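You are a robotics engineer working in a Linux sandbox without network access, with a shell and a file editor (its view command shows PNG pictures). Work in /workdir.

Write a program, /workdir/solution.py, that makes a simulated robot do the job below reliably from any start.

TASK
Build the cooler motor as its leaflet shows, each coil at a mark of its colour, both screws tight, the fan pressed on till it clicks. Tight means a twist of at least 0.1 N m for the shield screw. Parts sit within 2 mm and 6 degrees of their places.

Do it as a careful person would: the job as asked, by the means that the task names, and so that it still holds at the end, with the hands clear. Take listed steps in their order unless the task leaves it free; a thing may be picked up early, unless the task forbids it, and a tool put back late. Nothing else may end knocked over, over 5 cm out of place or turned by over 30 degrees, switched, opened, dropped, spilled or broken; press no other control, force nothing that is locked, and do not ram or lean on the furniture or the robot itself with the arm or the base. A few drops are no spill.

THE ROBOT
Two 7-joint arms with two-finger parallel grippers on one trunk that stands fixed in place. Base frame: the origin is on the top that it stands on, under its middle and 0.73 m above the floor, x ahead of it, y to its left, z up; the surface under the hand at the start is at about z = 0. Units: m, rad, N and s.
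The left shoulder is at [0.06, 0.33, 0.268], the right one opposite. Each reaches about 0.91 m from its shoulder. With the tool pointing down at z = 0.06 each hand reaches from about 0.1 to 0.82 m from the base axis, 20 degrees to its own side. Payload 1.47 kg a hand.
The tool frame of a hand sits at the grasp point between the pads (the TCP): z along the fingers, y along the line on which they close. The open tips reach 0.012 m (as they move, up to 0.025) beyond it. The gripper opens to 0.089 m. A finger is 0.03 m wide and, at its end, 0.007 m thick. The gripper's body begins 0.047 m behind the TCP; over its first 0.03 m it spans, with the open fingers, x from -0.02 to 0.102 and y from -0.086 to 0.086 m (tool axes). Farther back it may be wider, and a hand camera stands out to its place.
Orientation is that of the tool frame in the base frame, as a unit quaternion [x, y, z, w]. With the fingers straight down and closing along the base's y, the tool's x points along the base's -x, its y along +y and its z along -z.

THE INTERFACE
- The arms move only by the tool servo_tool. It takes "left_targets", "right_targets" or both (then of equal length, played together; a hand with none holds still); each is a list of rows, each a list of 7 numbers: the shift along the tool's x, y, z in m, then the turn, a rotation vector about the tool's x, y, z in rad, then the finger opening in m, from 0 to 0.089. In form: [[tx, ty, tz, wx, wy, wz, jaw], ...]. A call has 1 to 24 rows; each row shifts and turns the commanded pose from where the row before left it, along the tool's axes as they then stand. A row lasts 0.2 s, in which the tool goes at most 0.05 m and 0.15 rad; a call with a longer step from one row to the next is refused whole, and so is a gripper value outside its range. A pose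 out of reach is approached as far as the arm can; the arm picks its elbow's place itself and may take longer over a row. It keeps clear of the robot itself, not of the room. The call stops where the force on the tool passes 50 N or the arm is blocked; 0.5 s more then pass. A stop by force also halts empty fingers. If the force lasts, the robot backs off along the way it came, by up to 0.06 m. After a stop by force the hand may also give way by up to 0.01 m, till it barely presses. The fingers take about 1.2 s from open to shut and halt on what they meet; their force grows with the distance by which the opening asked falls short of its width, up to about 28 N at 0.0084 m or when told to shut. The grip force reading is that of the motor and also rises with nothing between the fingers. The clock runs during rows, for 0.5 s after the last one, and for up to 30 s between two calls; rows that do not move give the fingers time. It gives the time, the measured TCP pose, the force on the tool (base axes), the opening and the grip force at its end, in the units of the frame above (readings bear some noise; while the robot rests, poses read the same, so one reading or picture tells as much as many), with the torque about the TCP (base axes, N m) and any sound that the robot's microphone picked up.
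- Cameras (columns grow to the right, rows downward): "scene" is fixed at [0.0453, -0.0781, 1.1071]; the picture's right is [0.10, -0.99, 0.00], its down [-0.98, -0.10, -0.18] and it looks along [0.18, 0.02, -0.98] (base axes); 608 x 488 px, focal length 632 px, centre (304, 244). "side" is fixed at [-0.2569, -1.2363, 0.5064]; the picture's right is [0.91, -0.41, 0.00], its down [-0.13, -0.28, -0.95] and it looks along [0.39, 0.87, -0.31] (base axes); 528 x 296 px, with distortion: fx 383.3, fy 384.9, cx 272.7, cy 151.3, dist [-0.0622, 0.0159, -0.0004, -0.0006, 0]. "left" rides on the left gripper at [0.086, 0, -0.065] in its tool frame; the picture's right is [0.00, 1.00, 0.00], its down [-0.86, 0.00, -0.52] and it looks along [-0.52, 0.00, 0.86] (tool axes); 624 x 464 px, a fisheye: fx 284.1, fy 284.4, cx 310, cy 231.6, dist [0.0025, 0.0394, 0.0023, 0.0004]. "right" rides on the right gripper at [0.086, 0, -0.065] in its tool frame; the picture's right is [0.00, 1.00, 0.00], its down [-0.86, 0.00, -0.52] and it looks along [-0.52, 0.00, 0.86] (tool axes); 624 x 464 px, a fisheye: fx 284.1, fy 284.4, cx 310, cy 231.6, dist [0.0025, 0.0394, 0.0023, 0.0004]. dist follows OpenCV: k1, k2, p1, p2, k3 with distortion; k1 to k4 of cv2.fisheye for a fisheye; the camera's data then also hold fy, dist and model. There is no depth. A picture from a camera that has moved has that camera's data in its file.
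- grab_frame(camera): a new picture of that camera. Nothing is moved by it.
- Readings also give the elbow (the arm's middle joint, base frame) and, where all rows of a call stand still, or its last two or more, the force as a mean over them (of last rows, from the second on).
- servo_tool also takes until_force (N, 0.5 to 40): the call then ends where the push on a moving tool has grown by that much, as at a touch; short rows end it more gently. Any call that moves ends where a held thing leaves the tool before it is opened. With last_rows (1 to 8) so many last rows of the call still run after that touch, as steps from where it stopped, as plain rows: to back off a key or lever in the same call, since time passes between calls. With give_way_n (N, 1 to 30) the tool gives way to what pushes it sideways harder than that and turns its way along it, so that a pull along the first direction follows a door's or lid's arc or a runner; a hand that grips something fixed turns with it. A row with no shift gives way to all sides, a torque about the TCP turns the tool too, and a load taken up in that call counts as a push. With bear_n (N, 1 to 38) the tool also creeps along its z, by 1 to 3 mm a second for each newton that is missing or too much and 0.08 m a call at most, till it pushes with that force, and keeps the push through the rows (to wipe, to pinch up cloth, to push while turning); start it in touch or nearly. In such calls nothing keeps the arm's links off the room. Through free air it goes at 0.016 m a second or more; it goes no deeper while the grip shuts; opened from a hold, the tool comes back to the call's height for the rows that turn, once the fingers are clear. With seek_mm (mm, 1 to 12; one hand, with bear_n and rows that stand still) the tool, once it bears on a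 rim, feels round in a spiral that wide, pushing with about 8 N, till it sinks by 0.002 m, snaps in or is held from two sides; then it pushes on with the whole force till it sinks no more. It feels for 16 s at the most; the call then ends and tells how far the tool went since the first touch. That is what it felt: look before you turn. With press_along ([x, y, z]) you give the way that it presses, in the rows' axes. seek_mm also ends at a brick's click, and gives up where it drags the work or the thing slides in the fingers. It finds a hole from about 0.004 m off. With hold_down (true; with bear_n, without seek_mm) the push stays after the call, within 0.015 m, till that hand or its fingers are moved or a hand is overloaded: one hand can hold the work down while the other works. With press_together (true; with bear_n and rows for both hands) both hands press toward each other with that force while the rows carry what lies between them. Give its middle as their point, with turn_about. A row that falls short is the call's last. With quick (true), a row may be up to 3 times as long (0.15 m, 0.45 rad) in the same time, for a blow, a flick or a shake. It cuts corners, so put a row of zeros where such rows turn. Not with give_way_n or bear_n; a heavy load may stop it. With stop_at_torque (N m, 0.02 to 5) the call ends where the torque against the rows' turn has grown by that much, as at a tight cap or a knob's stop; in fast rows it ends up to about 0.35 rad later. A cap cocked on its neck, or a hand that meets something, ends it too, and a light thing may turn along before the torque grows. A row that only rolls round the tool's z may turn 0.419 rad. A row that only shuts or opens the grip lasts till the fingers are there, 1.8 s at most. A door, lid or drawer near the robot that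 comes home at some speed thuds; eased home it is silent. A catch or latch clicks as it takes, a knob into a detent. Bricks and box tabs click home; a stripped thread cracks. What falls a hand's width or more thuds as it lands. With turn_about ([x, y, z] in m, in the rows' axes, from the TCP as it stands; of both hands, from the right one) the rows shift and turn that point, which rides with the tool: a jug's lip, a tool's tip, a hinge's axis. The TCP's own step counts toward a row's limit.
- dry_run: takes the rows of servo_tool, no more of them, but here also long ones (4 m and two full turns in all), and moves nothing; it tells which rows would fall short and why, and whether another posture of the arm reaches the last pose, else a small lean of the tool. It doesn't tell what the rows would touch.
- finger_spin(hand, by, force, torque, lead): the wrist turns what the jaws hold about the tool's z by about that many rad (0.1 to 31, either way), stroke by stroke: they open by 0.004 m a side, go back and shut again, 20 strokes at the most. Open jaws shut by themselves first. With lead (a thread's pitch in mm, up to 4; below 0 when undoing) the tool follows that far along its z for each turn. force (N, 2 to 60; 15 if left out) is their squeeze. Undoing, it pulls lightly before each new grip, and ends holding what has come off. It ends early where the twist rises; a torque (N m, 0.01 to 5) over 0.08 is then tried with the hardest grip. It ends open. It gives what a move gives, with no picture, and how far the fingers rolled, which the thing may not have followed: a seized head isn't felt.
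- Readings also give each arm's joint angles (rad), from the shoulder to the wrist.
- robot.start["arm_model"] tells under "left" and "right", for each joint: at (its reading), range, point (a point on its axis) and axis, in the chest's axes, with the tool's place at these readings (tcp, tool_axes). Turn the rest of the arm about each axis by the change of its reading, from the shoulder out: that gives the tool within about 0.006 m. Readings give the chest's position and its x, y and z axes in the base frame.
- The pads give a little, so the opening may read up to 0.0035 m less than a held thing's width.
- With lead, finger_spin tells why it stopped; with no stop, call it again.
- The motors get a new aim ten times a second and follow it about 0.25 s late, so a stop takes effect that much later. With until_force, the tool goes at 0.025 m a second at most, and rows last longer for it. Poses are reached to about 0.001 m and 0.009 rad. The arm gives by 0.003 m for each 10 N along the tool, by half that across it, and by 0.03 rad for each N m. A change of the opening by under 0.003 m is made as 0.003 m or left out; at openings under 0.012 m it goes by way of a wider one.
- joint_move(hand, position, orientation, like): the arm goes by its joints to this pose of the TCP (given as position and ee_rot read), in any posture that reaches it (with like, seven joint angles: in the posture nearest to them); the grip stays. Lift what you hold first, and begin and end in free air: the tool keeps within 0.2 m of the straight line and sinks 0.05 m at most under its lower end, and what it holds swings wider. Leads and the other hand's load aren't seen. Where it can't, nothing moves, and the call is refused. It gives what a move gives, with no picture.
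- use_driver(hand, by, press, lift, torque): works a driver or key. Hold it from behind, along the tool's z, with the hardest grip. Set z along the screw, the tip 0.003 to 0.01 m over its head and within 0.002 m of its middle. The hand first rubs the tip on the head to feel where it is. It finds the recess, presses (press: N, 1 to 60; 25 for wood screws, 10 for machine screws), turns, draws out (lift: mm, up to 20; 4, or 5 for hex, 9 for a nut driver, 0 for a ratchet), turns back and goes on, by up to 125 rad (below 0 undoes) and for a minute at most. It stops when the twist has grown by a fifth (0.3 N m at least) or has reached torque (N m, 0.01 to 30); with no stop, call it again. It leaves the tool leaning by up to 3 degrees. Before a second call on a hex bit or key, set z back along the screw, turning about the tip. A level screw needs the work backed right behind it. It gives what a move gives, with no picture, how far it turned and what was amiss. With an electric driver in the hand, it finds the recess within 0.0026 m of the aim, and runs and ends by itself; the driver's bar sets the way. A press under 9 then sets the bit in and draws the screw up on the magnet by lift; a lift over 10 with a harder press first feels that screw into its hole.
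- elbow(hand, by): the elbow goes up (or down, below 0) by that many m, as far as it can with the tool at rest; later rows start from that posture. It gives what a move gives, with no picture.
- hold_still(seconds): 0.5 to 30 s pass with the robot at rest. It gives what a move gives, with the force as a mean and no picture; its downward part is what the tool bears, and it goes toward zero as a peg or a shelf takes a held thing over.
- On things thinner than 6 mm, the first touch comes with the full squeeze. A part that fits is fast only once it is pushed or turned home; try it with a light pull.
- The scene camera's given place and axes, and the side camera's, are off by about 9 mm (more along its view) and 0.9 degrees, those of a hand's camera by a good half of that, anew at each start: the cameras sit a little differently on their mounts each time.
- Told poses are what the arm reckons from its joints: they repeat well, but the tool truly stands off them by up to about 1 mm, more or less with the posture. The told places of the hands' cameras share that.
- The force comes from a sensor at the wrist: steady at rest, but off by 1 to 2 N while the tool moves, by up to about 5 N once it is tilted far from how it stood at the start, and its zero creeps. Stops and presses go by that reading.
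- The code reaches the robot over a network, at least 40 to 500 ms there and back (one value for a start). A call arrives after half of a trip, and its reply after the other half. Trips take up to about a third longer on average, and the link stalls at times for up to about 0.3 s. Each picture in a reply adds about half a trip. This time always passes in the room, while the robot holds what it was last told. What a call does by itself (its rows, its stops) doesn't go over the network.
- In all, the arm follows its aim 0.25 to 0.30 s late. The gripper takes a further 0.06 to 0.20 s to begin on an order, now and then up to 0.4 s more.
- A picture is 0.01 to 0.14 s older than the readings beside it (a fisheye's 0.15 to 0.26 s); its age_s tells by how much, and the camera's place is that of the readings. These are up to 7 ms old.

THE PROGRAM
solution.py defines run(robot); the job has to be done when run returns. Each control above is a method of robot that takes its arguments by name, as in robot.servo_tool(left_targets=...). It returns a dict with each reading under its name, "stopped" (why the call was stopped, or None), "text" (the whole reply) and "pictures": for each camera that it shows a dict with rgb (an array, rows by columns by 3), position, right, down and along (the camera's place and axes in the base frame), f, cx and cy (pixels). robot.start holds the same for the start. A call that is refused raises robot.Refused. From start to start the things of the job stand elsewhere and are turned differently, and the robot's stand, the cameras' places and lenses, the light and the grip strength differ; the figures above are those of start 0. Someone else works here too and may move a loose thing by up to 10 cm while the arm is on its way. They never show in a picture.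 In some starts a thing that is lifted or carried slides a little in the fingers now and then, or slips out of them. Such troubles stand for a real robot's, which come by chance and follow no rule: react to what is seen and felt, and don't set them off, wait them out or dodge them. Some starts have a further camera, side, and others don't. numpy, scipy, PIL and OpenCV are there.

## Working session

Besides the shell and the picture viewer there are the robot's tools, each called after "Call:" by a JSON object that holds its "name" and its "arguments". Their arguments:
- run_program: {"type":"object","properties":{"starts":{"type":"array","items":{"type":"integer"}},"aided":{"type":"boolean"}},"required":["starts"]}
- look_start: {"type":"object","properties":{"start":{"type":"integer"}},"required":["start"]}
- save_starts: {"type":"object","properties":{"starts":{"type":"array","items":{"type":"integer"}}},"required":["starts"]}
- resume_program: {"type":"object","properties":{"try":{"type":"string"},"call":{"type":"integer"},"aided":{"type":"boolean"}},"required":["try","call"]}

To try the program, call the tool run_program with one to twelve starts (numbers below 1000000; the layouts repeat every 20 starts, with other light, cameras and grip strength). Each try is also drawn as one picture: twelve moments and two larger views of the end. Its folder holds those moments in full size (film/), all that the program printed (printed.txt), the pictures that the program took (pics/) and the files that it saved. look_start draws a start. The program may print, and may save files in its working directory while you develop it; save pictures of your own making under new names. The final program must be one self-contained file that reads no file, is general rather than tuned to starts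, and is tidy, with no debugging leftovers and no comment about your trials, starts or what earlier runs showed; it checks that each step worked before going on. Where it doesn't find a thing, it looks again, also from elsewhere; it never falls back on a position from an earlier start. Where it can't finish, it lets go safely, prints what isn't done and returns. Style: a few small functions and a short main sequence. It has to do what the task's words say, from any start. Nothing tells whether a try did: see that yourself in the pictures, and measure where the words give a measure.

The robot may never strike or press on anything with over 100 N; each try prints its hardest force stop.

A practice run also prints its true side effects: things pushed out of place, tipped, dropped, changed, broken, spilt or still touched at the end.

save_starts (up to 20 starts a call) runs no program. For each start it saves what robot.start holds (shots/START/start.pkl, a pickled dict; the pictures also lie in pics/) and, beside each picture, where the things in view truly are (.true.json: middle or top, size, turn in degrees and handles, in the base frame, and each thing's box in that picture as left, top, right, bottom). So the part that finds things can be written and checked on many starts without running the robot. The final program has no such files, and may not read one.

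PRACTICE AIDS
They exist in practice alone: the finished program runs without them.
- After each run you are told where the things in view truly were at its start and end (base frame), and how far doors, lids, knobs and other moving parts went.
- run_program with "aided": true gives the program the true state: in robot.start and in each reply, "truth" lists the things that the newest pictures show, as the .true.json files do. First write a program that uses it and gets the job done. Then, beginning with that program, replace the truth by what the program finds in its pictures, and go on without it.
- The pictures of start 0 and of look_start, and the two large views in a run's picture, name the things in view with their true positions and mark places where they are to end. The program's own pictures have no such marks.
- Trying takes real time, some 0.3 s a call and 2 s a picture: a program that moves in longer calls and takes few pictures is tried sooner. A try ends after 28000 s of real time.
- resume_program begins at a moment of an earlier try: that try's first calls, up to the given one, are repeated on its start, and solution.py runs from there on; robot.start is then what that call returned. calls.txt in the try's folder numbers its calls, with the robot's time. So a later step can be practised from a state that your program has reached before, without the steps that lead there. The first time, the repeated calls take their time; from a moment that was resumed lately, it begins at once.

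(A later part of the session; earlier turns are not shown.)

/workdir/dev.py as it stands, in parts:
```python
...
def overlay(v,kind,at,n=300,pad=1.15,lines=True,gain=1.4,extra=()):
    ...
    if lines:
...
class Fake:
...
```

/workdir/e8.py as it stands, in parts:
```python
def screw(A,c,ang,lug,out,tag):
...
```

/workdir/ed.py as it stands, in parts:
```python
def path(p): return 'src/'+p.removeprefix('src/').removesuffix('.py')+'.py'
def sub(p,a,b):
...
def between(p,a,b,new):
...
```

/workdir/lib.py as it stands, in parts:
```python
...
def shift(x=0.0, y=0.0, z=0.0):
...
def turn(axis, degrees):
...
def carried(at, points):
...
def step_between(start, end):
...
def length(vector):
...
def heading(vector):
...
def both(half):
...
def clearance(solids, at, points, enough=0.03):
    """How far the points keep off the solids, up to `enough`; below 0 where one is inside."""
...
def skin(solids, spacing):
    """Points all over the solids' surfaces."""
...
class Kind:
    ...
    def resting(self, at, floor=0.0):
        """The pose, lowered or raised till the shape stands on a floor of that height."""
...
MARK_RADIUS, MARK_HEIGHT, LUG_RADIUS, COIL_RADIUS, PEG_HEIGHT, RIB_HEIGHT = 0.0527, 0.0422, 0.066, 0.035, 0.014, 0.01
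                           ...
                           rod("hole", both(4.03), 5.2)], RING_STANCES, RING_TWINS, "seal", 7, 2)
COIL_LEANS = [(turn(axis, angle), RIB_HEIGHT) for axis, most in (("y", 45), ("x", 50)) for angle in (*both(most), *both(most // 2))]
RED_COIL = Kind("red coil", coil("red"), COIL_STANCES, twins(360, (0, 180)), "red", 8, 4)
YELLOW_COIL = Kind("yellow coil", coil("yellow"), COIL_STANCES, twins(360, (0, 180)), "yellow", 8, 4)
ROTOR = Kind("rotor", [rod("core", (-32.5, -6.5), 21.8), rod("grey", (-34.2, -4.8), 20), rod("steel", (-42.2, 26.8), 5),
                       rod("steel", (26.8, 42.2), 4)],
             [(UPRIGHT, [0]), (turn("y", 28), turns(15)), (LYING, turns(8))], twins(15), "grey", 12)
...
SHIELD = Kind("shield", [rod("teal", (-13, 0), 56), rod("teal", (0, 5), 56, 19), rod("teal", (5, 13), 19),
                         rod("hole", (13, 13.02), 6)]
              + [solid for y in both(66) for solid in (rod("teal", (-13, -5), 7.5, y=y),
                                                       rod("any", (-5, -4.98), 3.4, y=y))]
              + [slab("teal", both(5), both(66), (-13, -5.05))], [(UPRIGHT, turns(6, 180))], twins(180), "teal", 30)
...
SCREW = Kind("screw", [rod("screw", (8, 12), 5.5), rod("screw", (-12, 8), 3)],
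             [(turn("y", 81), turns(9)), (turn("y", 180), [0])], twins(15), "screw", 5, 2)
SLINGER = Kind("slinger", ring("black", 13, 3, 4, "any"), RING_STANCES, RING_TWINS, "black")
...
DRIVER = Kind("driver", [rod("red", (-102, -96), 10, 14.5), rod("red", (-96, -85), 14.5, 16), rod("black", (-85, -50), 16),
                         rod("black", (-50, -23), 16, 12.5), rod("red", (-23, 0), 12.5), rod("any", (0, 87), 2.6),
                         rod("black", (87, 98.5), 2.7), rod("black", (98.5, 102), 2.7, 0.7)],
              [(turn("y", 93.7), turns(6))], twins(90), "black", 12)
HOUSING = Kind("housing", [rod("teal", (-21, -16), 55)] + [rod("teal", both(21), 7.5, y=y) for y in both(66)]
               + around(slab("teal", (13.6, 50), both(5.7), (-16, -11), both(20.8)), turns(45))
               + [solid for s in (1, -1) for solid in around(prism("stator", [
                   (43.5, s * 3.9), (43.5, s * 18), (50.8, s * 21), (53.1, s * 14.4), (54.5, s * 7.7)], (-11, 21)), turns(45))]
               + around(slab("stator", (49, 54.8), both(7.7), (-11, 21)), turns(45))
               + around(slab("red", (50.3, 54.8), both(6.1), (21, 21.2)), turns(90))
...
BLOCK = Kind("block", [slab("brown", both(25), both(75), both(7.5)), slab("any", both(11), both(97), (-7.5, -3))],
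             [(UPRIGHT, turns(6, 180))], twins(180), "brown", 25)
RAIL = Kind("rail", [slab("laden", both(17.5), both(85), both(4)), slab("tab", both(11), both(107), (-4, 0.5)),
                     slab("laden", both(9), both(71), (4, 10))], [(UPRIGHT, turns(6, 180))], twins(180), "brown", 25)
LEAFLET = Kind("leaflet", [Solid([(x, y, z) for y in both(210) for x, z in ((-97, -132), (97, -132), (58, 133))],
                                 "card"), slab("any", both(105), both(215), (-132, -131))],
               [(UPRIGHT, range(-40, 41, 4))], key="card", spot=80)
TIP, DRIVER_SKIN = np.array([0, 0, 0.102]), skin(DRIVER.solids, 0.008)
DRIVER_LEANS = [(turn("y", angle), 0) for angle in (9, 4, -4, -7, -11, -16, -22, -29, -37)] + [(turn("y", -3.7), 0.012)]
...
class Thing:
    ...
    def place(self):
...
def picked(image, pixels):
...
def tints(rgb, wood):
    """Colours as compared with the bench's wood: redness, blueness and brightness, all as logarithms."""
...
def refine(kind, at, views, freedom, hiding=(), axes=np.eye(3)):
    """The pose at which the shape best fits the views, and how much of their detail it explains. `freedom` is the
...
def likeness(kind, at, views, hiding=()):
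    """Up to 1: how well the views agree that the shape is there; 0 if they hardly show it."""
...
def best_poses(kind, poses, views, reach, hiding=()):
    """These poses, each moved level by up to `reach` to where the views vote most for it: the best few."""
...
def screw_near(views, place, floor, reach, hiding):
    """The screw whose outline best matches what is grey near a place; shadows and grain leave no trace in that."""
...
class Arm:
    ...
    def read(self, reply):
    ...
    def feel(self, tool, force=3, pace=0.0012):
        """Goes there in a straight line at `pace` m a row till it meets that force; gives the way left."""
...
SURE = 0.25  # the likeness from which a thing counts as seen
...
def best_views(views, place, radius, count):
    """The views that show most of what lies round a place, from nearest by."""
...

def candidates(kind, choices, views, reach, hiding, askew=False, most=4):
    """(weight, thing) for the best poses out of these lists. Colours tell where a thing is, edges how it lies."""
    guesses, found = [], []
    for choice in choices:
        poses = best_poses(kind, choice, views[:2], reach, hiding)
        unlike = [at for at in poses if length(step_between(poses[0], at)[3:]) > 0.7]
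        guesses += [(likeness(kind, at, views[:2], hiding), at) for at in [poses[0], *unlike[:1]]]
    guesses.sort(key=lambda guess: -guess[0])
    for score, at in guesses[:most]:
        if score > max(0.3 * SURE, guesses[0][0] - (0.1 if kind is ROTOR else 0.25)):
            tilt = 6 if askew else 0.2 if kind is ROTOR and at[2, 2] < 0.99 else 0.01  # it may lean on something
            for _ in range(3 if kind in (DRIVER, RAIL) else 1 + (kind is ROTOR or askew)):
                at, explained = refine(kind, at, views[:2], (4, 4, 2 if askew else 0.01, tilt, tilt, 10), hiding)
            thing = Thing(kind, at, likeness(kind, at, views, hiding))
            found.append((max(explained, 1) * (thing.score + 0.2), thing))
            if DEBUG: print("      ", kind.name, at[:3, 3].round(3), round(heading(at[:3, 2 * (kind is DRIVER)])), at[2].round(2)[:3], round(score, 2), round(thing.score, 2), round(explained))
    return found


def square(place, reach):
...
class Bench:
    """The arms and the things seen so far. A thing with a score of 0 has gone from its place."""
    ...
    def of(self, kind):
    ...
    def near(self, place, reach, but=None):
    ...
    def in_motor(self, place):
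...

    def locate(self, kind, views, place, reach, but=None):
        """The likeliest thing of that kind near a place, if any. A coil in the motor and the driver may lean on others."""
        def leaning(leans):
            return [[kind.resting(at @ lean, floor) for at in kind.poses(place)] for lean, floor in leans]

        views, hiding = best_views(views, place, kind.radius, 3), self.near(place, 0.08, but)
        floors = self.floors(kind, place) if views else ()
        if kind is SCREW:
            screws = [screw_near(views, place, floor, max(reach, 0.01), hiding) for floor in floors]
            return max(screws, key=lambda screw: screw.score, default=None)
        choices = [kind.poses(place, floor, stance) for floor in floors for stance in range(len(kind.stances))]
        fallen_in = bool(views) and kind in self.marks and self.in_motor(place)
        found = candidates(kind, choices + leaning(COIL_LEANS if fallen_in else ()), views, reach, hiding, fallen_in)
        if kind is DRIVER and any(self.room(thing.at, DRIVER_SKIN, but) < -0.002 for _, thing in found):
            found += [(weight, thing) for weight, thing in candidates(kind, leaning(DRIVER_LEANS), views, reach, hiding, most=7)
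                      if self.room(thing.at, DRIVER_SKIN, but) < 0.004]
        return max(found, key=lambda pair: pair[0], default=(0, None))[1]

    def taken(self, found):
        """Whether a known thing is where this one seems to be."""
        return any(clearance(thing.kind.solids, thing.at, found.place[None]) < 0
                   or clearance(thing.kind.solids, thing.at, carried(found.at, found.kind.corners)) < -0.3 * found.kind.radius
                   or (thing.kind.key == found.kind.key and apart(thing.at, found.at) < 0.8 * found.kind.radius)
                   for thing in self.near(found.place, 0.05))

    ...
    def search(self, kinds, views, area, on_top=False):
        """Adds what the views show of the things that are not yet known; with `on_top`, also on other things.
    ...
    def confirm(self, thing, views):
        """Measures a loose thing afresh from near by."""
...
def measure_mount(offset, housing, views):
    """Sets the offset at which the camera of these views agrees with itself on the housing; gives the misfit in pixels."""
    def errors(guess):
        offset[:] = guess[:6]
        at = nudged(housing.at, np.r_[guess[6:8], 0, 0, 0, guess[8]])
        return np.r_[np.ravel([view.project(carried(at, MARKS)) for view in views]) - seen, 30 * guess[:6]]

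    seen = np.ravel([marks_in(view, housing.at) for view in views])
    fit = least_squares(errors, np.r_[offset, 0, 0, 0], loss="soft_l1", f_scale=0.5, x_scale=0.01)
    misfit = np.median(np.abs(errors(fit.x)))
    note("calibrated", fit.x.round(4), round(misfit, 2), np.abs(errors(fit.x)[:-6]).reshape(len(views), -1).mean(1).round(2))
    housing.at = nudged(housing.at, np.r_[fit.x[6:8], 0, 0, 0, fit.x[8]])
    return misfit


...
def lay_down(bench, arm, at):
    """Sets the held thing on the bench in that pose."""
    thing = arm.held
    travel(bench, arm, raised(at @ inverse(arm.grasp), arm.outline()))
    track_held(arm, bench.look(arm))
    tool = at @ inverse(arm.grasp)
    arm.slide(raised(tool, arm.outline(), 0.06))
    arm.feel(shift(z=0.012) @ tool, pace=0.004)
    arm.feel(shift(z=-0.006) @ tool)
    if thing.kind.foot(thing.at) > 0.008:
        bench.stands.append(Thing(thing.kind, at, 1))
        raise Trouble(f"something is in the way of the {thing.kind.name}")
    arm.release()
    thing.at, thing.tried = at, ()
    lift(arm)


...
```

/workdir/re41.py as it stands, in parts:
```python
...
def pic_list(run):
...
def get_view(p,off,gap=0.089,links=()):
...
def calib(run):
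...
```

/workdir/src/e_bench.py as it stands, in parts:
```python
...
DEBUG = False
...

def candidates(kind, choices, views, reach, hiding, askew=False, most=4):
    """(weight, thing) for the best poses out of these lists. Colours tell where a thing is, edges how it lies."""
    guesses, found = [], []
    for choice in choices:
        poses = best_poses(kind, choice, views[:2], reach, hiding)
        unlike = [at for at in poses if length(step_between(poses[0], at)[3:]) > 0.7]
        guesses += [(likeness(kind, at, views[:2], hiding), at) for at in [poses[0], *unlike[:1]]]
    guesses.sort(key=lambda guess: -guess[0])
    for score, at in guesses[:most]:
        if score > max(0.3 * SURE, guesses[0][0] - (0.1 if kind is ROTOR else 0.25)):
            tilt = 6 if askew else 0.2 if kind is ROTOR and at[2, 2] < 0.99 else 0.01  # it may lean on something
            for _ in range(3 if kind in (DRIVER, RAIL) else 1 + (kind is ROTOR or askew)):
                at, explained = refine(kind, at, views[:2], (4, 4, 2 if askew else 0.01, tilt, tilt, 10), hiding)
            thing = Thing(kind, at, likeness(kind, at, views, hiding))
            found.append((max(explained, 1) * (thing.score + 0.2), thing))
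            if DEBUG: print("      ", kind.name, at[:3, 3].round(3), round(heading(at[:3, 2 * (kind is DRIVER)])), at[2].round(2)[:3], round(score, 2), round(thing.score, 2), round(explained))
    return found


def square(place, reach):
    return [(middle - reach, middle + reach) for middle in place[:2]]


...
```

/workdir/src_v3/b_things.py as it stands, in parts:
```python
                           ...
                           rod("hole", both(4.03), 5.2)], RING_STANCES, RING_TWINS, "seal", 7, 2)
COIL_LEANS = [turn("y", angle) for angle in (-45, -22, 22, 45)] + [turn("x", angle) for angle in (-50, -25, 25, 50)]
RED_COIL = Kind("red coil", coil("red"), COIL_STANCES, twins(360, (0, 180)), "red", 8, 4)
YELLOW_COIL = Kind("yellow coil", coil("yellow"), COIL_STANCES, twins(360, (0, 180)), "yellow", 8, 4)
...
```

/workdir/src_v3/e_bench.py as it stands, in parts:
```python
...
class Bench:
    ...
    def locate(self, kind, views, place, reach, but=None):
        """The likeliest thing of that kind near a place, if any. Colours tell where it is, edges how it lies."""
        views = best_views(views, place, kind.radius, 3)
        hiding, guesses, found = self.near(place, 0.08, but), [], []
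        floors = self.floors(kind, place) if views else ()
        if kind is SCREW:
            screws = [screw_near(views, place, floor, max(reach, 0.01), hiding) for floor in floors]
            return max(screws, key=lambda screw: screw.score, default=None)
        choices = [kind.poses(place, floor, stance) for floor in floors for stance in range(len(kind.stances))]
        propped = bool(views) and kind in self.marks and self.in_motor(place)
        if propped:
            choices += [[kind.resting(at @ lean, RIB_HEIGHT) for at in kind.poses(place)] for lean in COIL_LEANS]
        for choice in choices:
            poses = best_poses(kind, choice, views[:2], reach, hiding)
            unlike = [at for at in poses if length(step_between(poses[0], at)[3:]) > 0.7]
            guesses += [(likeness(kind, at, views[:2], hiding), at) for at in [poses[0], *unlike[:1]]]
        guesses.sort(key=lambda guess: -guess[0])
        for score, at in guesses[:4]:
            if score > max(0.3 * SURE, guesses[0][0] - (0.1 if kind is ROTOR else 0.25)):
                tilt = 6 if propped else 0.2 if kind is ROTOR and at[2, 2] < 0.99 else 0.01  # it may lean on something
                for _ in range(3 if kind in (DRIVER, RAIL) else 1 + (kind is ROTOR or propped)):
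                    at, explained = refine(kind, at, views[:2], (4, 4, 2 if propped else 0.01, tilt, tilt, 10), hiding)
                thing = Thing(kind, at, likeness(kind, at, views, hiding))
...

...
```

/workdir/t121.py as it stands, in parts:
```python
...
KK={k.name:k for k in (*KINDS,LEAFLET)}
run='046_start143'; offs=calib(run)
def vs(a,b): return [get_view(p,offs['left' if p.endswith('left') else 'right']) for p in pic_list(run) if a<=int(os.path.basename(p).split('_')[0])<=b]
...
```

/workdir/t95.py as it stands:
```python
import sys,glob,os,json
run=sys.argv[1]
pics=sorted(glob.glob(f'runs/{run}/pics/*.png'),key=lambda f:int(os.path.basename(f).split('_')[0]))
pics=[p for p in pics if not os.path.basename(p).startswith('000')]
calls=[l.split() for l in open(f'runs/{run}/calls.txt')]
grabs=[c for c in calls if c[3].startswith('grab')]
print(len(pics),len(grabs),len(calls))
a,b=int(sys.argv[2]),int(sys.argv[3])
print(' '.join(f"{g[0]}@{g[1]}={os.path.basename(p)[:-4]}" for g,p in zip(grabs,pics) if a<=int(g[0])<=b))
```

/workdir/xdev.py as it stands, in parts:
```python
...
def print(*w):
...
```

```bash
cd /workdir; cp final_v3.py solution.py; for s in 143 140; do echo == $s; sed -n '/DROPPED/,$p' runs/047_start$s/log.txt | head -24 | cut -c1-200; done; python t95.py 047_start143 70 108 | cut -c1-900;  python t95.py 047_start140 60 130 | cut -c1-1200; python t102.py 047_start143 "(0.42,-0.125,0.01)" 0 400 0.13 0.32 >/dev/null; cp v/a.jpg v/a143.jpg
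```

```text
== 143
DROPPED [ 0.448 -0.125  0.   ] 5 234.5
driver black 5 [(0.44, -0.133, 0.39)]
move driver inf None
move driver 6.6 ('left', 4.5)
move driver 5.1 ('left', 2.5)
move driver 6.6 ('left', 4.5)
confirm driver 0.74 [ 0.6  3.4 13.7  0.1 -9.   2.1]
confirm driver 0.66 [  0.3  -2.2  19.5   0.1 -12.9  -2.4]
gap 27.6 27.5
held driver [ 0.2 -0.6  0.9  3.5  3.5  0. ]
== 140
DROPPED [ 0.416 -0.165  0.   ] 130 278.3
driver black 10 []
driver black 11 []
driver black 2 []
driver black 10 []
driver black 11 []
driver black 13 []
36 36 108
70@212.5=085_left 82@240.0=099_left 84@242.0=101_left 86@244.1=103_left 89@250.7=107_right 94@290.7=113_left 97@307.1=117_left 104@348.6=125_left
139 139 314
61@163.1=073_left 65@200.7=078_right 68@207.1=082_right 76@225.1=091_right 78@231.9=094_right 80@238.7=096_right 82@240.3=098_right 86@251.3=103_right 89@257.4=106_right 101@283.2=120_right 103@286.6=122_right 105@288.3=124_right 107@292.3=127_right 109@324.0=130_right 111@325.7=132_right 113@329.7=134_right 115@332.2=136_right 117@337.6=138_right 119@344.5=141_right 121@351.4=143_right 123@355.8=145_right 125@357.5=147_right 127@391.3=150_right 129@393.9=152_right
```

View /workdir/runs/047_start140/film.png

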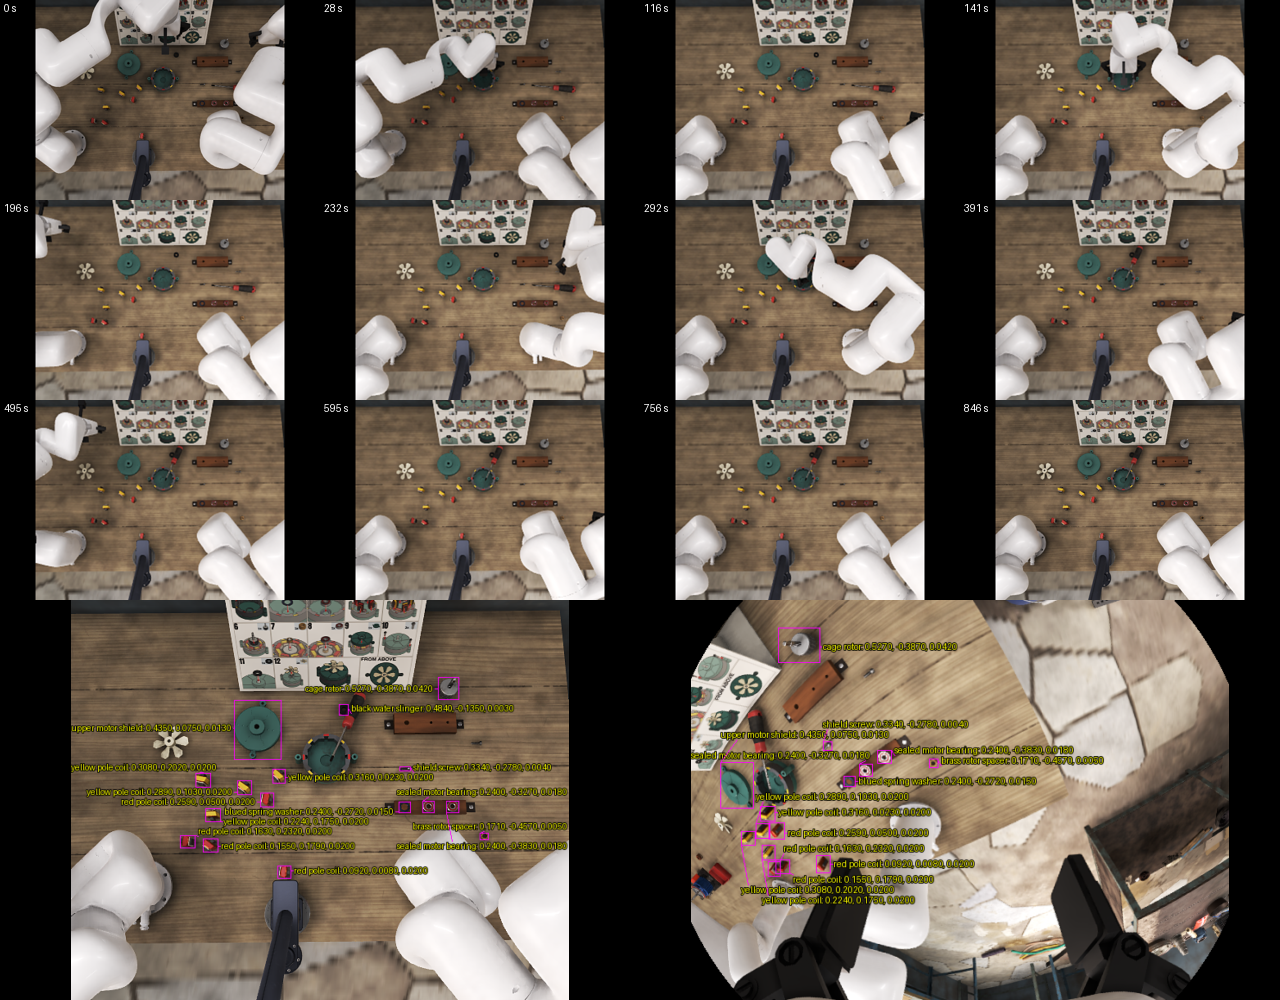

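View /workdir/runs/047_start143/film.png

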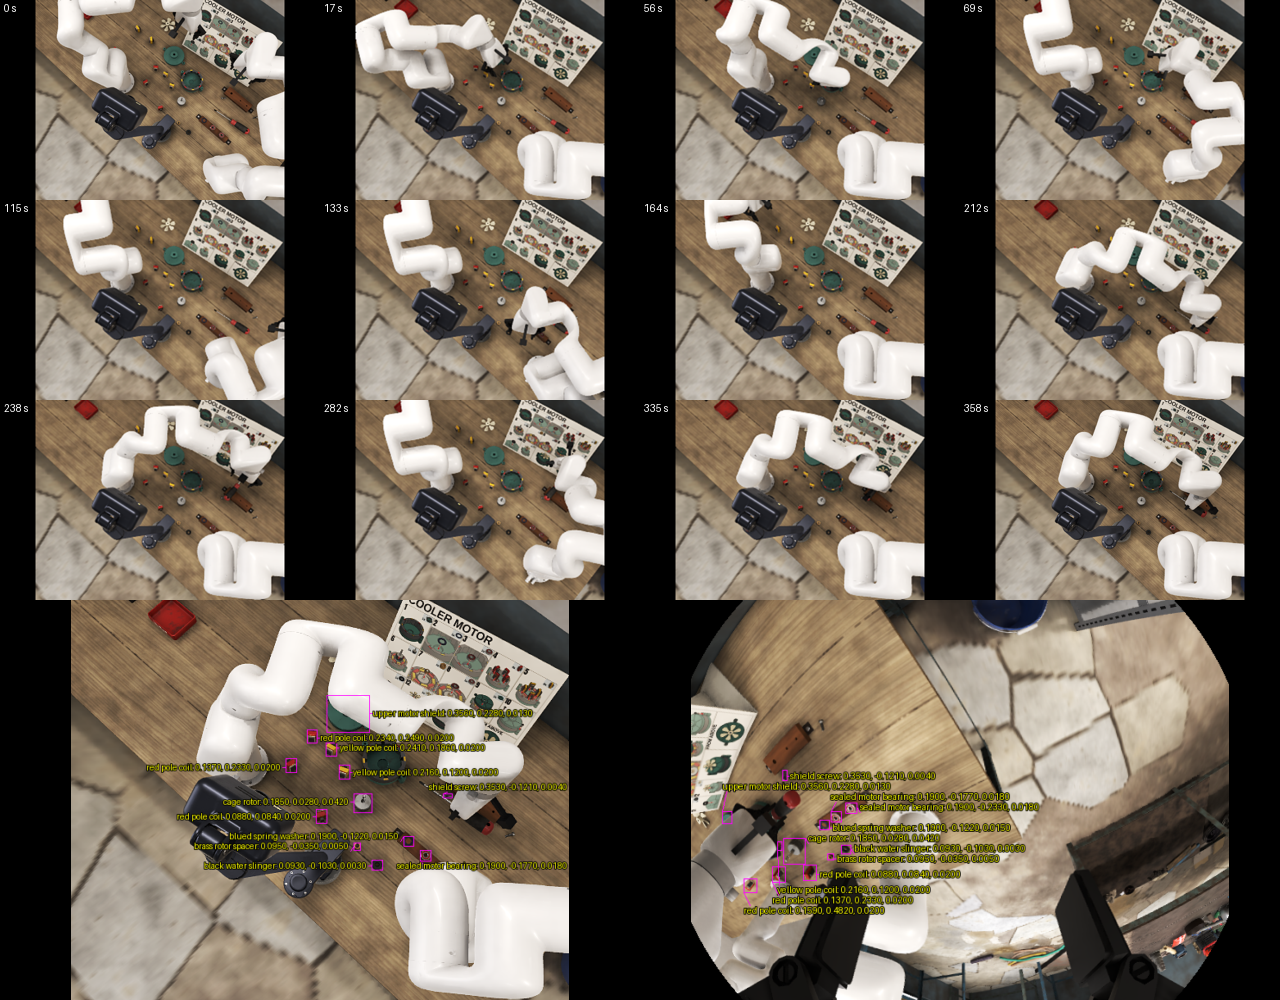

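```bash
cd /workdir; python - <<'EOF'
from ed import *
between('src/e_bench.py', '    def locate(self', '    def taken(self', '''    def sunk(self, at):
        """Whether the driver in that pose would lie within the motor or a fixture."""
        return any(clearance(thing.kind.solids, thing.at, carried(at, DRIVER_SKIN)) < -0.003
                   for thing in self.near(at[:3, 3], DRIVER.radius) if thing.fitted or thing.kind in (RAIL, BLOCK))

    def settled(self, at):
        """The pose in which the driver, its handle lying so, comes to rest on those."""
        level = shift(*carried(at, HANDLE)) @ turn("z", heading(at[:3, 2])) @ DRIVER.stances[0][0]
        poses = [DRIVER.resting(level @ turn("y", lean) @ shift(*-HANDLE), floor) for lean, floor in DRIVER_LEANS]
        return next((at for at in sorted(poses, key=lambda at: carried(at, HANDLE)[2]) if not self.sunk(at)), at)

    def locate(self, kind, views, place, reach, but=None):
        """The likeliest thing of that kind near a place, if any. A coil in the motor and the driver may lean on others."""
        def leaning(leans, floor):
            return [[kind.resting(at @ lean, floor) for at in kind.poses(place)] for lean in leans]

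        views, hiding = best_views(views, place, kind.radius, 3), self.near(place, 0.08, but)
        if not views:
            return None
        floors = self.floors(kind, place)
        if kind is SCREW:
            screws = [screw_near(views, place, floor, max(reach, 0.01), hiding) for floor in floors]
            return max(screws, key=lambda screw: screw.score)
        choices = [kind.poses(place, floor, stance) for floor in floors for stance in range(len(kind.stances))]
        fallen_in = kind in self.marks and self.in_motor(place)
        found = candidates(kind, choices + leaning(COIL_LEANS * fallen_in, RIB_HEIGHT), views, reach, hiding, fallen_in)
        if kind is DRIVER and not (found and max(found)[1].score > 2 * SURE and not any(self.sunk(thing.at) for _, thing in found)):
            choices = leaning([turn("y", lean) for lean in (6, -10, -24)], 0)
            found += candidates(kind, choices, views, reach, hiding, settle=self.settled)
        return max(found, key=lambda pair: pair[0], default=(0, None))[1]

''')
sub('src/e_bench.py', '''        if kind is DRIVER and not (found and max(found)[1].score > 2 * SURE and not any(self.sunk(thing.at) for _, thing in found)):''',
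'''        if kind is DRIVER and (all(thing.score < 2 * SURE for _, thing in found) or any(self.sunk(thing.at) for _, thing in found)):''')
sub('src/e_bench.py', 'askew=False, most=4):', 'askew=False, settle=np.array):')
sub('src/e_bench.py', 'guesses[:most]', 'guesses[:4]')
sub('src/e_bench.py', 'refine(kind, at, views[:2], (4, 4, 2 if askew', 'refine(kind, settle(at), views[:2], (4, 4, 2 if askew')
between('src/b_things.py', 'COIL_LEANS =', 'RED_COIL =', '''COIL_LEANS = [turn("y", angle) for angle in (-45, -22, 22, 45)] + [turn("x", angle) for angle in (-50, -25, 25, 50)]
''')
between('src/b_things.py', 'TIP, DRIVER_SKIN', 'BIT = ', '''TIP, HANDLE, DRIVER_SKIN = np.array([0, 0, 0.102]), np.array([0, 0, -0.04]), skin(DRIVER.solids, 0.008)
DRIVER_LEANS = [(lean, floor) for lean in range(-46, 15, 2) for floor in (0, 0.006, 0.013)]  # with the height of its lowest point
''')
sub('src/g_handling.py', '''    arm.feel(shift(z=0.012) @ tool, pace=0.004)
    arm.feel(shift(z=-0.006) @ tool)
''', '''    force = 10 if thing.kind is DRIVER else 3  # the driver levels itself between the pads
    arm.feel(shift(z=0.012) @ tool, force, pace=0.004)
    arm.feel(shift(z=-0.006) @ tool, force)
''')
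EOF
./build.sh; grep -n "^def clearance" -A14 src/a_geometry.py; grep -h calibrated runs/047_start14[03]/log.txt | cut -c1-120
cat > t123.py <<'EOF'
from re41 import *
import lib,sys,re
lib.note=lambda *a:None
def offsets(run):
    L=[np.array(re.findall(r'-?\d+\.\d*(?:e-?\d+)?',l)[:6],float) for l in re.sub(r'\n ',' ',open(f'runs/{run}/log.txt').read()).split('\n') if 'calibrated' in l]
    return {'left':L[0],'right':L[-1]}
def vs(run,offs,a,b,gap=.089): return [get_view(p,offs['left' if p.endswith('left') else 'right'],gap) for p in pic_list(run) if a<=int(os.path.basename(p).split('_')[0])<=b]
def bench(n,H,closed=False,extra=()):
    B=Bench(Fake(n)); H=np.array(H); T=lambda k,p,a=0,f=False:Thing(k,shift(*p)@turn('z',a),1.,f)
    B.things=[T(HOUSING,(*H,.021),0,True),T(LEAFLET,(H[0]+.253,H[1]-.01,.132)),T(RAIL,(H[0]-.115,H[1]-.245,.004)),T(BLOCK,(H[0]+.089,H[1]-.24,.0075))]+[T(*e) for e in extra]
    if closed: B.things+=[T(SHIELD,(*H,.055),0,True),T(ROTOR,(*H,.049),0,True)]
    B.area=(-0.02,H[0]+.3),(H[1]-.56,H[1]+.56); B.wall=H[0]+.35; return B
lib.DEBUG=len(sys.argv)>2; ims=[]
def case(B,V,mid,more=()):
    t=time.time(); B.search([DRIVER],V,square(np.array([*mid,0]),.18),on_top=True); print(len(V),round(time.time()-t),'s',[(d.place.round(4),d.at[:3,2].round(3),round(d.score,2)) for d in B.of(DRIVER)],flush=True)
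    for d in B.of(DRIVER):
        ims.extend(overlay(v,DRIVER,d.at,300) for v in best_views(V,d.place,.1,2))
        for k in range(len(more)):
            try: B.confirm(d,more[:k+1])
            except Trouble as e: print(e)
            print('  confirm',d.place.round(4),d.at[:3,2].round(3),round(d.score,2)); ims.append(overlay(more[k],DRIVER,d.at,300))
if sys.argv[1]=='a':
    r='047_start140'; o=offsets(r); case(bench(140,(.355,-.09),extra=[(SLINGER,(.483,-.156,.003)),(SHIELD,(.435,.075,.013))]),vs(r,o,120,127),(.416,-.165))
    r='046_start143'; o=calib(r); case(bench(143,(.304,.059),True),vs(r,o,852,858),(.2,-.17),vs(r,o,964,967,.04))
else:
    r='047_start143'; o=offsets(r); case(bench(143,(.304,.059),extra=[(SCREW,(.352,-.121,.004))]),vs(r,o,99,107),(.448,-.125),vs(r,o,113,117,.04))
    r='046_start143'; o=calib(r); case(bench(143,(.304,.059),True),vs(r,o,866,872),(.2,-.17))
cv2.imwrite(f'v/d{sys.argv[1]}.jpg',np.hstack(ims)[...,::-1])
EOF
export OMP_NUM_THREADS=1; (timeout 250 python t123.py a 1 > o1.txt 2>&1 &  timeout 250 python t123.py b 1 > o2.txt 2>&1; wait); cat o1.txt o2.txt | cut -c1-170 | head -120
```

```text
136:def clearance(solids, at, points, enough=0.03):
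137-    """How far the points keep off the solids, up to `enough`; below 0 where one is inside."""
138-    points, least = carried(inverse(at), points), enough
139-    for solid in solids:
140-        near = points[np.linalg.norm(points - solid.centre, axis=1) < solid.radius + least]
141-        if len(near):
142-            least = min(least, float((near @ solid.normals.T + solid.offsets).max(1).min()))
143-    return least
144-
145-
146-def skin(solids, spacing):
147-    """Points all over the solids' surfaces."""
148-    points = []
149-    for solid in solids:
150-        for a, b, c in solid.corners[ConvexHull(solid.corners).simplices]:
calibrated [-0.0004 -0.0011 -0.0031 -0.008  -0.0043  0.0096 -0.0021 -0.002  -0.0143] 0.24 [0.26 0.54 0.15 0.67 0.32 0.28
calibrated [ 0.0001 -0.0026  0.0077 -0.0069 -0.0021  0.0241  0.0001 -0.0002  0.0073] 0.25 [0.23 0.75 0.34 0.62 0.17 0.18
calibrated [-0.002   0.0023 -0.0025  0.002  -0.     -0.0034  0.0001 -0.0036  0.0038] 0.45 [0.29 0.74 0.33 0.78 0.64 0.95
calibrated [-0.002   0.0023 -0.0025  0.0019 -0.0001 -0.0035 -0.     -0.      0.0002] 0.46 [0.29 0.75 0.32 0.79 0.64 0.94
calibrated [-0.002   0.0023 -0.0025  0.0019 -0.0001 -0.0035  0.      0.      0.    ] 0.46 [0.29 0.75 0.32 0.79 0.64 0.94
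calibrated [-0.0007 -0.006   0.012   0.003  -0.0061  0.0087  0.0002 -0.0015 -0.0069] 0.22 [0.14 0.48 0.18 0.74 0.14 0.48
       driver [ 0.43  -0.143  0.013] 160 [-1.    0.   -0.06] 0.57 0.46 190
       driver [ 0.529 -0.184  0.013] -25 [-1.   -0.   -0.06] 0.53 0.47 466
       driver [ 0.433 -0.136  0.013] 154 [-1.    0.   -0.06] 0.61 0.49 676
       driver [ 0.433 -0.136  0.013] 154 [-1.    0.   -0.06] 0.56 0.49 569
       driver [ 0.433 -0.136  0.013] 154 [-1.    0.   -0.06] 0.42 0.49 630
       driver [ 0.435 -0.139  0.013] 155 [-1.    0.   -0.06] 0.29 0.3 -50
       driver [ 0.429 -0.137  0.013] 155 [-1.    0.   -0.06] 0.44 0.37 -6
       driver [ 0.428 -0.138  0.013] 156 [-1.    0.   -0.06] 0.42 0.33 -235
       driver [ 0.435 -0.134  0.013] 151 [-1.    0.   -0.06] 0.22 0.34 574
       driver [ 0.433 -0.136  0.013] 154 [-1.    0.   -0.06] 0.52 0.45 554
       driver [ 0.431 -0.135  0.013] 154 [-1.    0.   -0.06] 0.57 0.47 520
       driver [ 0.433 -0.136  0.013] 154 [-1.    0.   -0.06] 0.46 0.46 417
       driver [ 0.433 -0.133  0.013] 148 [-1.    0.   -0.06] 0.34 0.3 -376
       driver [ 0.435 -0.134  0.013] 151 [-1.    0.   -0.06] 0.31 0.34 535
       driver [ 0.429 -0.137  0.013] 155 [-1.    0.   -0.06] 0.45 0.36 -162
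       driver [ 0.429 -0.136  0.013] 155 [-1.    0.   -0.06] 0.44 0.37 24
       driver [ 0.53  -0.18   0.013] -23 [-1.   -0.   -0.06] 0.52 0.48 266
4 109 s []
       driver [ 0.188 -0.145  0.013] 19 [-1.   -0.   -0.06] 0.58 0.58 882
       driver [ 0.084 -0.171  0.013] -171 [-1.    0.   -0.06] 0.54 0.56 515
       driver [ 0.192 -0.15   0.019] 14 [-1.   -0.    0.04] 0.57 0.59 112
       driver [ 0.087 -0.181  0.012] -163 [-1.   0.  -0.1] 0.46 0.51 16
       driver [ 0.097 -0.169  0.016] -173 [-0.99  0.   -0.13] 0.42 0.37 259
       driver [ 0.195 -0.157  0.019] 9 [-1.   -0.    0.04] 0.38 0.47 -648
       driver [ 0.09  -0.181  0.013] -161 [-1.    0.   -0.06] 0.58 0.53 -398
       driver [ 0.099 -0.174  0.016] -167 [-0.99  0.   -0.13] 0.5 0.37 -83
       driver [ 0.092 -0.179  0.012] -162 [-1.   0.  -0.1] 0.49 0.54 -481
       driver [ 0.097 -0.184  0.016] -158 [-0.99  0.   -0.13] 0.25 0.41 -476
4 46 s [(array([ 0.092 , -0.1794,  0.0125]), array([-0.946, -0.308, -0.099]), 0.54)]
       driver [ 0.087 -0.181  0.013] -159 [-1.    0.   -0.06] 0.6 0.6 298
       driver [ 0.084 -0.171  0.012] -169 [-1.  -0.  -0.1] 0.54 0.58 176
       driver [ 0.084 -0.171  0.012] -169 [-1.  -0.  -0.1] 0.5 0.57 162
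       driver [ 0.084 -0.171  0.012] -169 [-1.  -0.  -0.1] 0.33 0.57 217
  confirm [ 0.0868 -0.1805  0.0127] [-0.935 -0.35  -0.064] 0.6
       driver [ 0.437 -0.114  0.013] 9 [-1.   -0.   -0.06] 0.43 0.25 -275
       driver [ 0.332 -0.133  0.013] 179 [-1.    0.   -0.06] 0.35 0.22 -39
       driver [ 0.441 -0.134  0.022] 0 [-0.99  0.   -0.13] 0.69 0.38 -138
       driver [ 0.44  -0.134  0.022] 0 [-0.99  0.   -0.13] 0.52 0.38 -184
       driver [ 0.333 -0.129  0.022] -179 [-0.99  0.   -0.13] 0.51 0.42 209
       driver [ 0.237 -0.027  0.013] -49 [-1.    0.   -0.06] 0.14 -0.6 57
       driver [0.2   0.066 0.013] 86 [-1.   -0.   -0.06] 0.17 -0.5 4
       driver [0.187 0.06  0.013] 104 [-1.   -0.   -0.06] 0.1 -0.58 10
4 56 s [(array([ 0.3334, -0.1288,  0.0219]), array([-0.991, -0.019, -0.134]), 0.42)]
       driver [ 0.332 -0.135  0.013] -177 [-1.    0.   -0.06] 0.61 0.65 296
       driver [ 0.333 -0.133  0.022] -178 [-0.99  0.   -0.13] 0.66 0.57 339
       driver [ 0.333 -0.133  0.022] -178 [-0.99  0.   -0.13] 0.61 0.57 335
       driver [ 0.333 -0.133  0.022] -178 [-0.99  0.   -0.13] 0.61 0.56 357
  confirm [ 0.3333 -0.1333  0.0219] [-0.99  -0.041 -0.134] 0.56
       driver [ 0.339 -0.136  0.013] -177 [-1.    0.   -0.06] 0.48 0.49 104
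       driver [ 0.339 -0.14   0.022] -174 [-0.99 -0.   -0.13] 0.58 0.56 189
       driver [ 0.334 -0.129  0.022] 177 [-0.99  0.   -0.13] 0.49 0.57 344
       driver [ 0.334 -0.138  0.022] -176 [-0.99 -0.   -0.13] 0.48 0.58 262
  confirm [ 0.3337 -0.129   0.0219] [-0.99   0.048 -0.134] 0.57
       driver [ 0.19  -0.15   0.013] 12 [-1.    0.   -0.06] 0.66 0.6 628
       driver [ 0.083 -0.171  0.013] -169 [-1.   -0.   -0.06] 0.52 0.5 191
       driver [ 0.189 -0.146  0.015] 16 [-1.   -0.   -0.03] 0.57 0.67 592
       driver [ 0.189 -0.146  0.015] 16 [-1.   -0.   -0.03] 0.32 0.66 698
4 18 s [(array([ 0.1892, -0.146 ,  0.0145]), array([ 0.959,  0.281, -0.03 ]), 0.66)]
```

```bash
cd /workdir; grep -n "^def tints" -A10 src/c_vision.py; grep -n "^def picked" -A6 src/c_vision.py; grep -n "def pixels" -A14 src/c_vision.py;  grep -n "def unexplained" -A14 src/c_vision.py; grep -n "^def carried" -A4 src/a_geometry.py; grep -n "^def turn" -A4 src/a_geometry.py
```

```text
85:def tints(rgb, wood):
86-    """Colours as compared with the bench's wood: redness, blueness and brightness, all as logarithms."""
87-    red, green, blue = cv2.split(np.log(rgb / np.float32(wood) + 0.06))
88-    return np.array([red - green, blue - green, (red + green + blue) / 3])
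89-
90-
91-TINTS = {  # the mean of the three, and their spread
92-    "wood": (0.01, 0.0, -0.15, 0.035, 0.035, 0.45), "red": (1.0, 0.08, -0.65, 0.3, 0.13, 0.5),
93-    "yellow": (0.02, -0.85, 0.0, 0.12, 0.25, 0.4), "copper": (0.42, -0.28, -0.8, 0.25, 0.3, 0.55),
94-    "white": (-0.07, 0.15, 0.25, 0.08, 0.09, 0.35), "iron": (-0.07, 0.18, -0.65, 0.07, 0.09, 0.4),
95-    "black": (-0.08, 0.18, -1.0, 0.06, 0.08, 0.3), "card": (-0.14, 0.21, 0.5, 0.05, 0.06, 0.22),
73:def picked(image, pixels):
74-    return cv2.remap(image, pixels, None, cv2.INTER_LINEAR)
75-
76-
77-LENS_ANGLE = 1.08
78-
79-
54:    def pixels(self, points):
55-        """Where rows of points appear, in the form that `picked` takes."""
56-        return self.project(points).astype(np.float32)
57-
58-    def unexplained(self, things):
59-        """The free part of the picture that none of these things covers."""
60-        free = self.free.copy()
61-        for thing in things:
62-            if unit(thing.place - self.eye) @ self.camera[:3, 2] > 0.3 - 3 * thing.kind.radius:
63-                for points in thing.kind.skins:
64-                    hull = cv2.convexHull(self.project(carried(thing.at, points)).round().astype(np.int32))
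65-                    cv2.polylines(cv2.fillConvexPoly(free, hull, 0), [hull], True, 0, 4)
66-        return free
67-
68-    def shows(self, points):
58:    def unexplained(self, things):
59-        """The free part of the picture that none of these things covers."""
60-        free = self.free.copy()
61-        for thing in things:
62-            if unit(thing.place - self.eye) @ self.camera[:3, 2] > 0.3 - 3 * thing.kind.radius:
63-                for points in thing.kind.skins:
64-                    hull = cv2.convexHull(self.project(carried(thing.at, points)).round().astype(np.int32))
65-                    cv2.polylines(cv2.fillConvexPoly(free, hull, 0), [hull], True, 0, 4)
66-        return free
67-
68-    def shows(self, points):
69-        """Whether the gripper and the picture's rim leave these points visible."""
70-        return picked(self.free, self.pixels(np.atleast_2d(points)[None]))[0] > 0
71-
72-
39:def carried(at, points):
40-    return np.asarray(points) @ at[:3, :3].T + at[:3, 3]
41-
42-
43-def nudged(at, step):
35:def turn(axis, degrees):
36-    return pose(Rotation.from_euler(axis, degrees, degrees=True).as_matrix())
37-
38-
39-def carried(at, points):
```

```bash
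cd /workdir; python - <<'EOF'
from ed import *
between('src/e_bench.py', '    def sunk(self', '    def taken(self', '''    def sunk(self, at):
        """Whether the driver in that pose would lie within the motor or a fixture."""
        return any(clearance(thing.kind.solids, thing.at, carried(at, DRIVER_SKIN)) < -0.002
                   for thing in self.near(at[:3, 3], DRIVER.radius) if thing.fitted or thing.kind in (RAIL, BLOCK))

    def settle(self, driver, views, hiding):
        """Turns and tilts a driver that was taken to lie flat as its shaft and the things under it require."""
        at = by_its_shaft(driver.at, views)
        if at[:3, 2] @ driver.at[:3, 2] > 0.97 and not self.sunk(driver.at):
            return driver
        leans = (DRIVER.resting(level(at) @ turn("y", lean) @ shift(*-HANDLE)) for lean in (0, 4, -4, 8, -8, *range(-11, -45, -3)))
        at = next((tilted for tilted in leans if not self.sunk(tilted)), at)
        for _ in range(2):
            at = refine(DRIVER, at, views[:2], (3, 3, 0.01, 0.01, 0.01, 3), hiding)[0]
        return Thing(DRIVER, at, max(likeness(DRIVER, at, views, hiding), driver.score))

    def locate(self, kind, views, place, reach, but=None):
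        """The likeliest thing of that kind near a place, if any. Colours tell where it is, edges how it lies."""
        views = best_views(views, place, kind.radius, 3)
        hiding, guesses, found = self.near(place, 0.08, but), [], []
        floors = self.floors(kind, place) if views else ()
        if kind is SCREW:
            screws = [screw_near(views, place, floor, max(reach, 0.01), hiding) for floor in floors]
            return max(screws, key=lambda screw: screw.score, default=None)
        choices = [kind.poses(place, floor, stance) for floor in floors for stance in range(len(kind.stances))]
        propped = bool(views) and kind in self.marks and self.in_motor(place)
        if propped:
            choices += [[kind.resting(at @ lean, RIB_HEIGHT) for at in kind.poses(place)] for lean in COIL_LEANS]
        if kind is DRIVER and views and any(length((block.place - place)[:2]) < 0.11 for block in self.of(BLOCK)):
            choices += [[kind.resting(at @ turn("y", 7)) for at in kind.poses(place)]]
        for choice in choices:
            poses = best_poses(kind, choice, views[:2], reach, hiding)
            unlike = [at for at in poses if length(step_between(poses[0], at)[3:]) > 0.7]
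            guesses += [(likeness(kind, at, views[:2], hiding), at) for at in [poses[0], *unlike[:1]]]
        guesses.sort(key=lambda guess: -guess[0])
        for score, at in guesses[:4]:
            if score > max(0.3 * SURE, guesses[0][0] - (0.1 if kind is ROTOR else 0.25)):
                tilt = 6 if propped else 0.2 if kind is ROTOR and at[2, 2] < 0.99 else 0.01  # it may lean on something
                for _ in range(3 if kind in (DRIVER, RAIL) else 1 + (kind is ROTOR or propped)):
                    at, explained = refine(kind, at, views[:2], (4, 4, 2 if propped else 0.01, tilt, tilt, 10), hiding)
                thing = Thing(kind, at, likeness(kind, at, views, hiding))
                found.append((max(explained, 1) * (thing.score + 0.2), thing))
                if DEBUG: print("      ", kind.name, at[:3, 3].round(3), round(heading(at[:3, 2 * (kind is DRIVER)])), at[2].round(2)[:3], round(score, 2), round(thing.score, 2), round(explained))
        thing = max(found, key=lambda pair: pair[0], default=(0, None))[1]
        return self.settle(thing, views, hiding) if kind is DRIVER and thing else thing

''')
sub('src/e_bench.py', '''        if kind is DRIVER and views and any(length((block.place - place)[:2]) < 0.11 for block in self.of(BLOCK)):
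            choices += [[kind.resting(at @ turn("y", 7)) for at in kind.poses(place)]]
''', '')
between('src/e_bench.py', 'def candidates(', 'def square(', '''def level(at):
    """The frame of the driver's handle, were the driver to lie flat that way."""
    return shift(*carried(at, HANDLE)) @ turn("z", heading(at[:3, 2])) @ DRIVER.stances[0][0]


def by_its_shaft(at, views):
    """The driver's pose, its handle about there, at which its shaft lies on a thin line in the views."""
    poses = np.array([DRIVER.resting(level(at) @ turn("y", lean) @ shift(*-HANDLE)) for lean in range(-39, 13, 3)])
    middle = shift(*carried(at, HANDLE))
    poses = np.concatenate([middle @ shift(*way[:3, 1] * aside) @ way @ inverse(middle) @ poses
                            for angle in range(-12, 13) for way in (turn("z", angle), turn("z", angle + 180)) for aside in (0,)])
    lines = np.array([[(0, y, z, 1) for z in np.linspace(0.012, 0.096, 15)] for y in (0, *both(0.0055))])
    points, contrast = np.einsum("pij,lkj->lpki", poses[:, :3], lines), 0
    for view in views:
        pixels = [view.pixels(line) for line in points]
        on, *beside = (tints(picked(np.float32(view.rgb), line), view.wood) * np.array([1, 1, 0.2])[:, None, None] for line in pixels)
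        seen = np.min([picked(view.free, line) for line in pixels], axis=0) > 0
        contrast += (np.min([np.linalg.norm(on - side, axis=0) for side in beside], axis=0).clip(0, 0.2) * seen).mean(1)
    if DEBUG: print("    shaft", [(round(heading(poses[i][:3, 2])), poses[i][2, 2].round(2), contrast[i].round(3)) for s in (1, -1) for i in [np.argmax(contrast * (s * poses[:, :3, 2] @ at[:3, 2] > 0))]])
    return poses[contrast.argmax()]


''')
sub('src/e_bench.py', '''middle @ shift(*way[:3, 1] * aside) @ way @ inverse(middle) @ poses
                            for angle in range(-12, 13) for way in (turn("z", angle), turn("z", angle + 180)) for aside in (0,)])''',
'''middle @ turn("z", angle + flip) @ inverse(middle) @ poses for angle in range(-12, 13) for flip in (0, 180)])''')
between('src/b_things.py', 'TIP, HANDLE', 'BIT = ', '''TIP, HANDLE, DRIVER_SKIN = np.array([0, 0, 0.102]), np.array([0, 0, -0.052]), skin(DRIVER.solids, 0.008)
''')
EOF
./build.sh; export OMP_NUM_THREADS=1; (timeout 150 python t123.py a 1 > o1.txt 2>&1 &  timeout 150 python t123.py b 1 > o2.txt 2>&1; wait); cat o1.txt o2.txt | sed 's/np.float..//g' | cut -c1-170 | head -90
```

```text
       driver [ 0.43  -0.143  0.013] 160 [-1.    0.   -0.06] 0.57 0.46 190
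       driver [ 0.529 -0.184  0.013] -25 [-1.   -0.   -0.06] 0.53 0.47 466
    shaft [(-37, (0.09), (0.273)), (155, (0.25), (0.588))]
       driver [ 0.435 -0.139  0.013] 155 [-1.    0.   -0.06] 0.29 0.3 -50
    shaft [(157, (0.25), (0.581)), (-37, (0.09), (0.271))]
       driver [ 0.433 -0.136  0.013] 154 [-1.    0.   -0.06] 0.52 0.45 554
    shaft [(157, (0.25), (0.573)), (-36, (0.04), (0.234))]
       driver [ 0.435 -0.134  0.013] 151 [-1.    0.   -0.06] 0.31 0.34 535
    shaft [(157, (0.25), (0.576)), (-41, (0.14), (0.269))]
       driver [ 0.53  -0.18   0.013] -23 [-1.   -0.   -0.06] 0.52 0.48 266
    shaft [(-28, (0.14), (0.227)), (157, (0.25), (0.576))]
4 38 s []
       driver [ 0.188 -0.145  0.013] 19 [-1.   -0.   -0.06] 0.58 0.58 882
       driver [ 0.084 -0.171  0.013] -171 [-1.    0.   -0.06] 0.54 0.56 515
    shaft [(19, (-0.12), (0.6)), (-150, (-0.01), (0.038))]
4 9 s [(array([ 0.1906, -0.1459,  0.0267]), array([0.942, 0.312, 0.127]), 0.58)]
       driver [ 0.19  -0.148  0.013] 14 [-1.    0.   -0.06] 0.64 0.68 856
    shaft [(14, (-0.22), (0.025)), (-169, (0.58), (0.058))]
the driver lies otherwise than it seemed
  confirm [ 0.0856 -0.1707  0.0159] [-0.967 -0.215 -0.134] 0.68
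       driver [ 0.437 -0.114  0.013] 9 [-1.   -0.   -0.06] 0.43 0.25 -275
       driver [ 0.332 -0.133  0.013] 179 [-1.    0.   -0.06] 0.35 0.22 -39
    shaft [(4, (0.09), (0.41)), (-165, (0.44), (0.073))]
4 14 s [(array([ 0.4365, -0.1171,  0.0226]), array([ 0.977,  0.072, -0.203]), 0.25)]
       driver [ 0.446 -0.127  0.013] 13 [-1.   -0.   -0.06] 0.62 0.29 -75
    shaft [(8, (0.3), (0.168)), (1, (0.58), (0.018))]
  confirm [ 0.4429 -0.1308  0.0226] [ 0.976  0.083 -0.203] 0.55
       driver [ 0.447 -0.13   0.013] 4 [-1.    0.   -0.06] 0.49 0.48 -189
    shaft [(2, (0.3), (0.312)), (-171, (0.58), (0.032))]
  confirm [ 0.4433 -0.1302  0.0226] [ 0.978  0.055 -0.203] 0.48
       driver [ 0.19  -0.15   0.013] 12 [-1.    0.   -0.06] 0.66 0.6 628
       driver [ 0.083 -0.171  0.013] -169 [-1.   -0.   -0.06] 0.52 0.5 191
    shaft [(16, (0.04), (0.586)), (-157, (0.44), (0.084))]
4 9 s [(array([ 0.1911, -0.1478,  0.0267]), array([0.959, 0.253, 0.127]), 0.6)]
```

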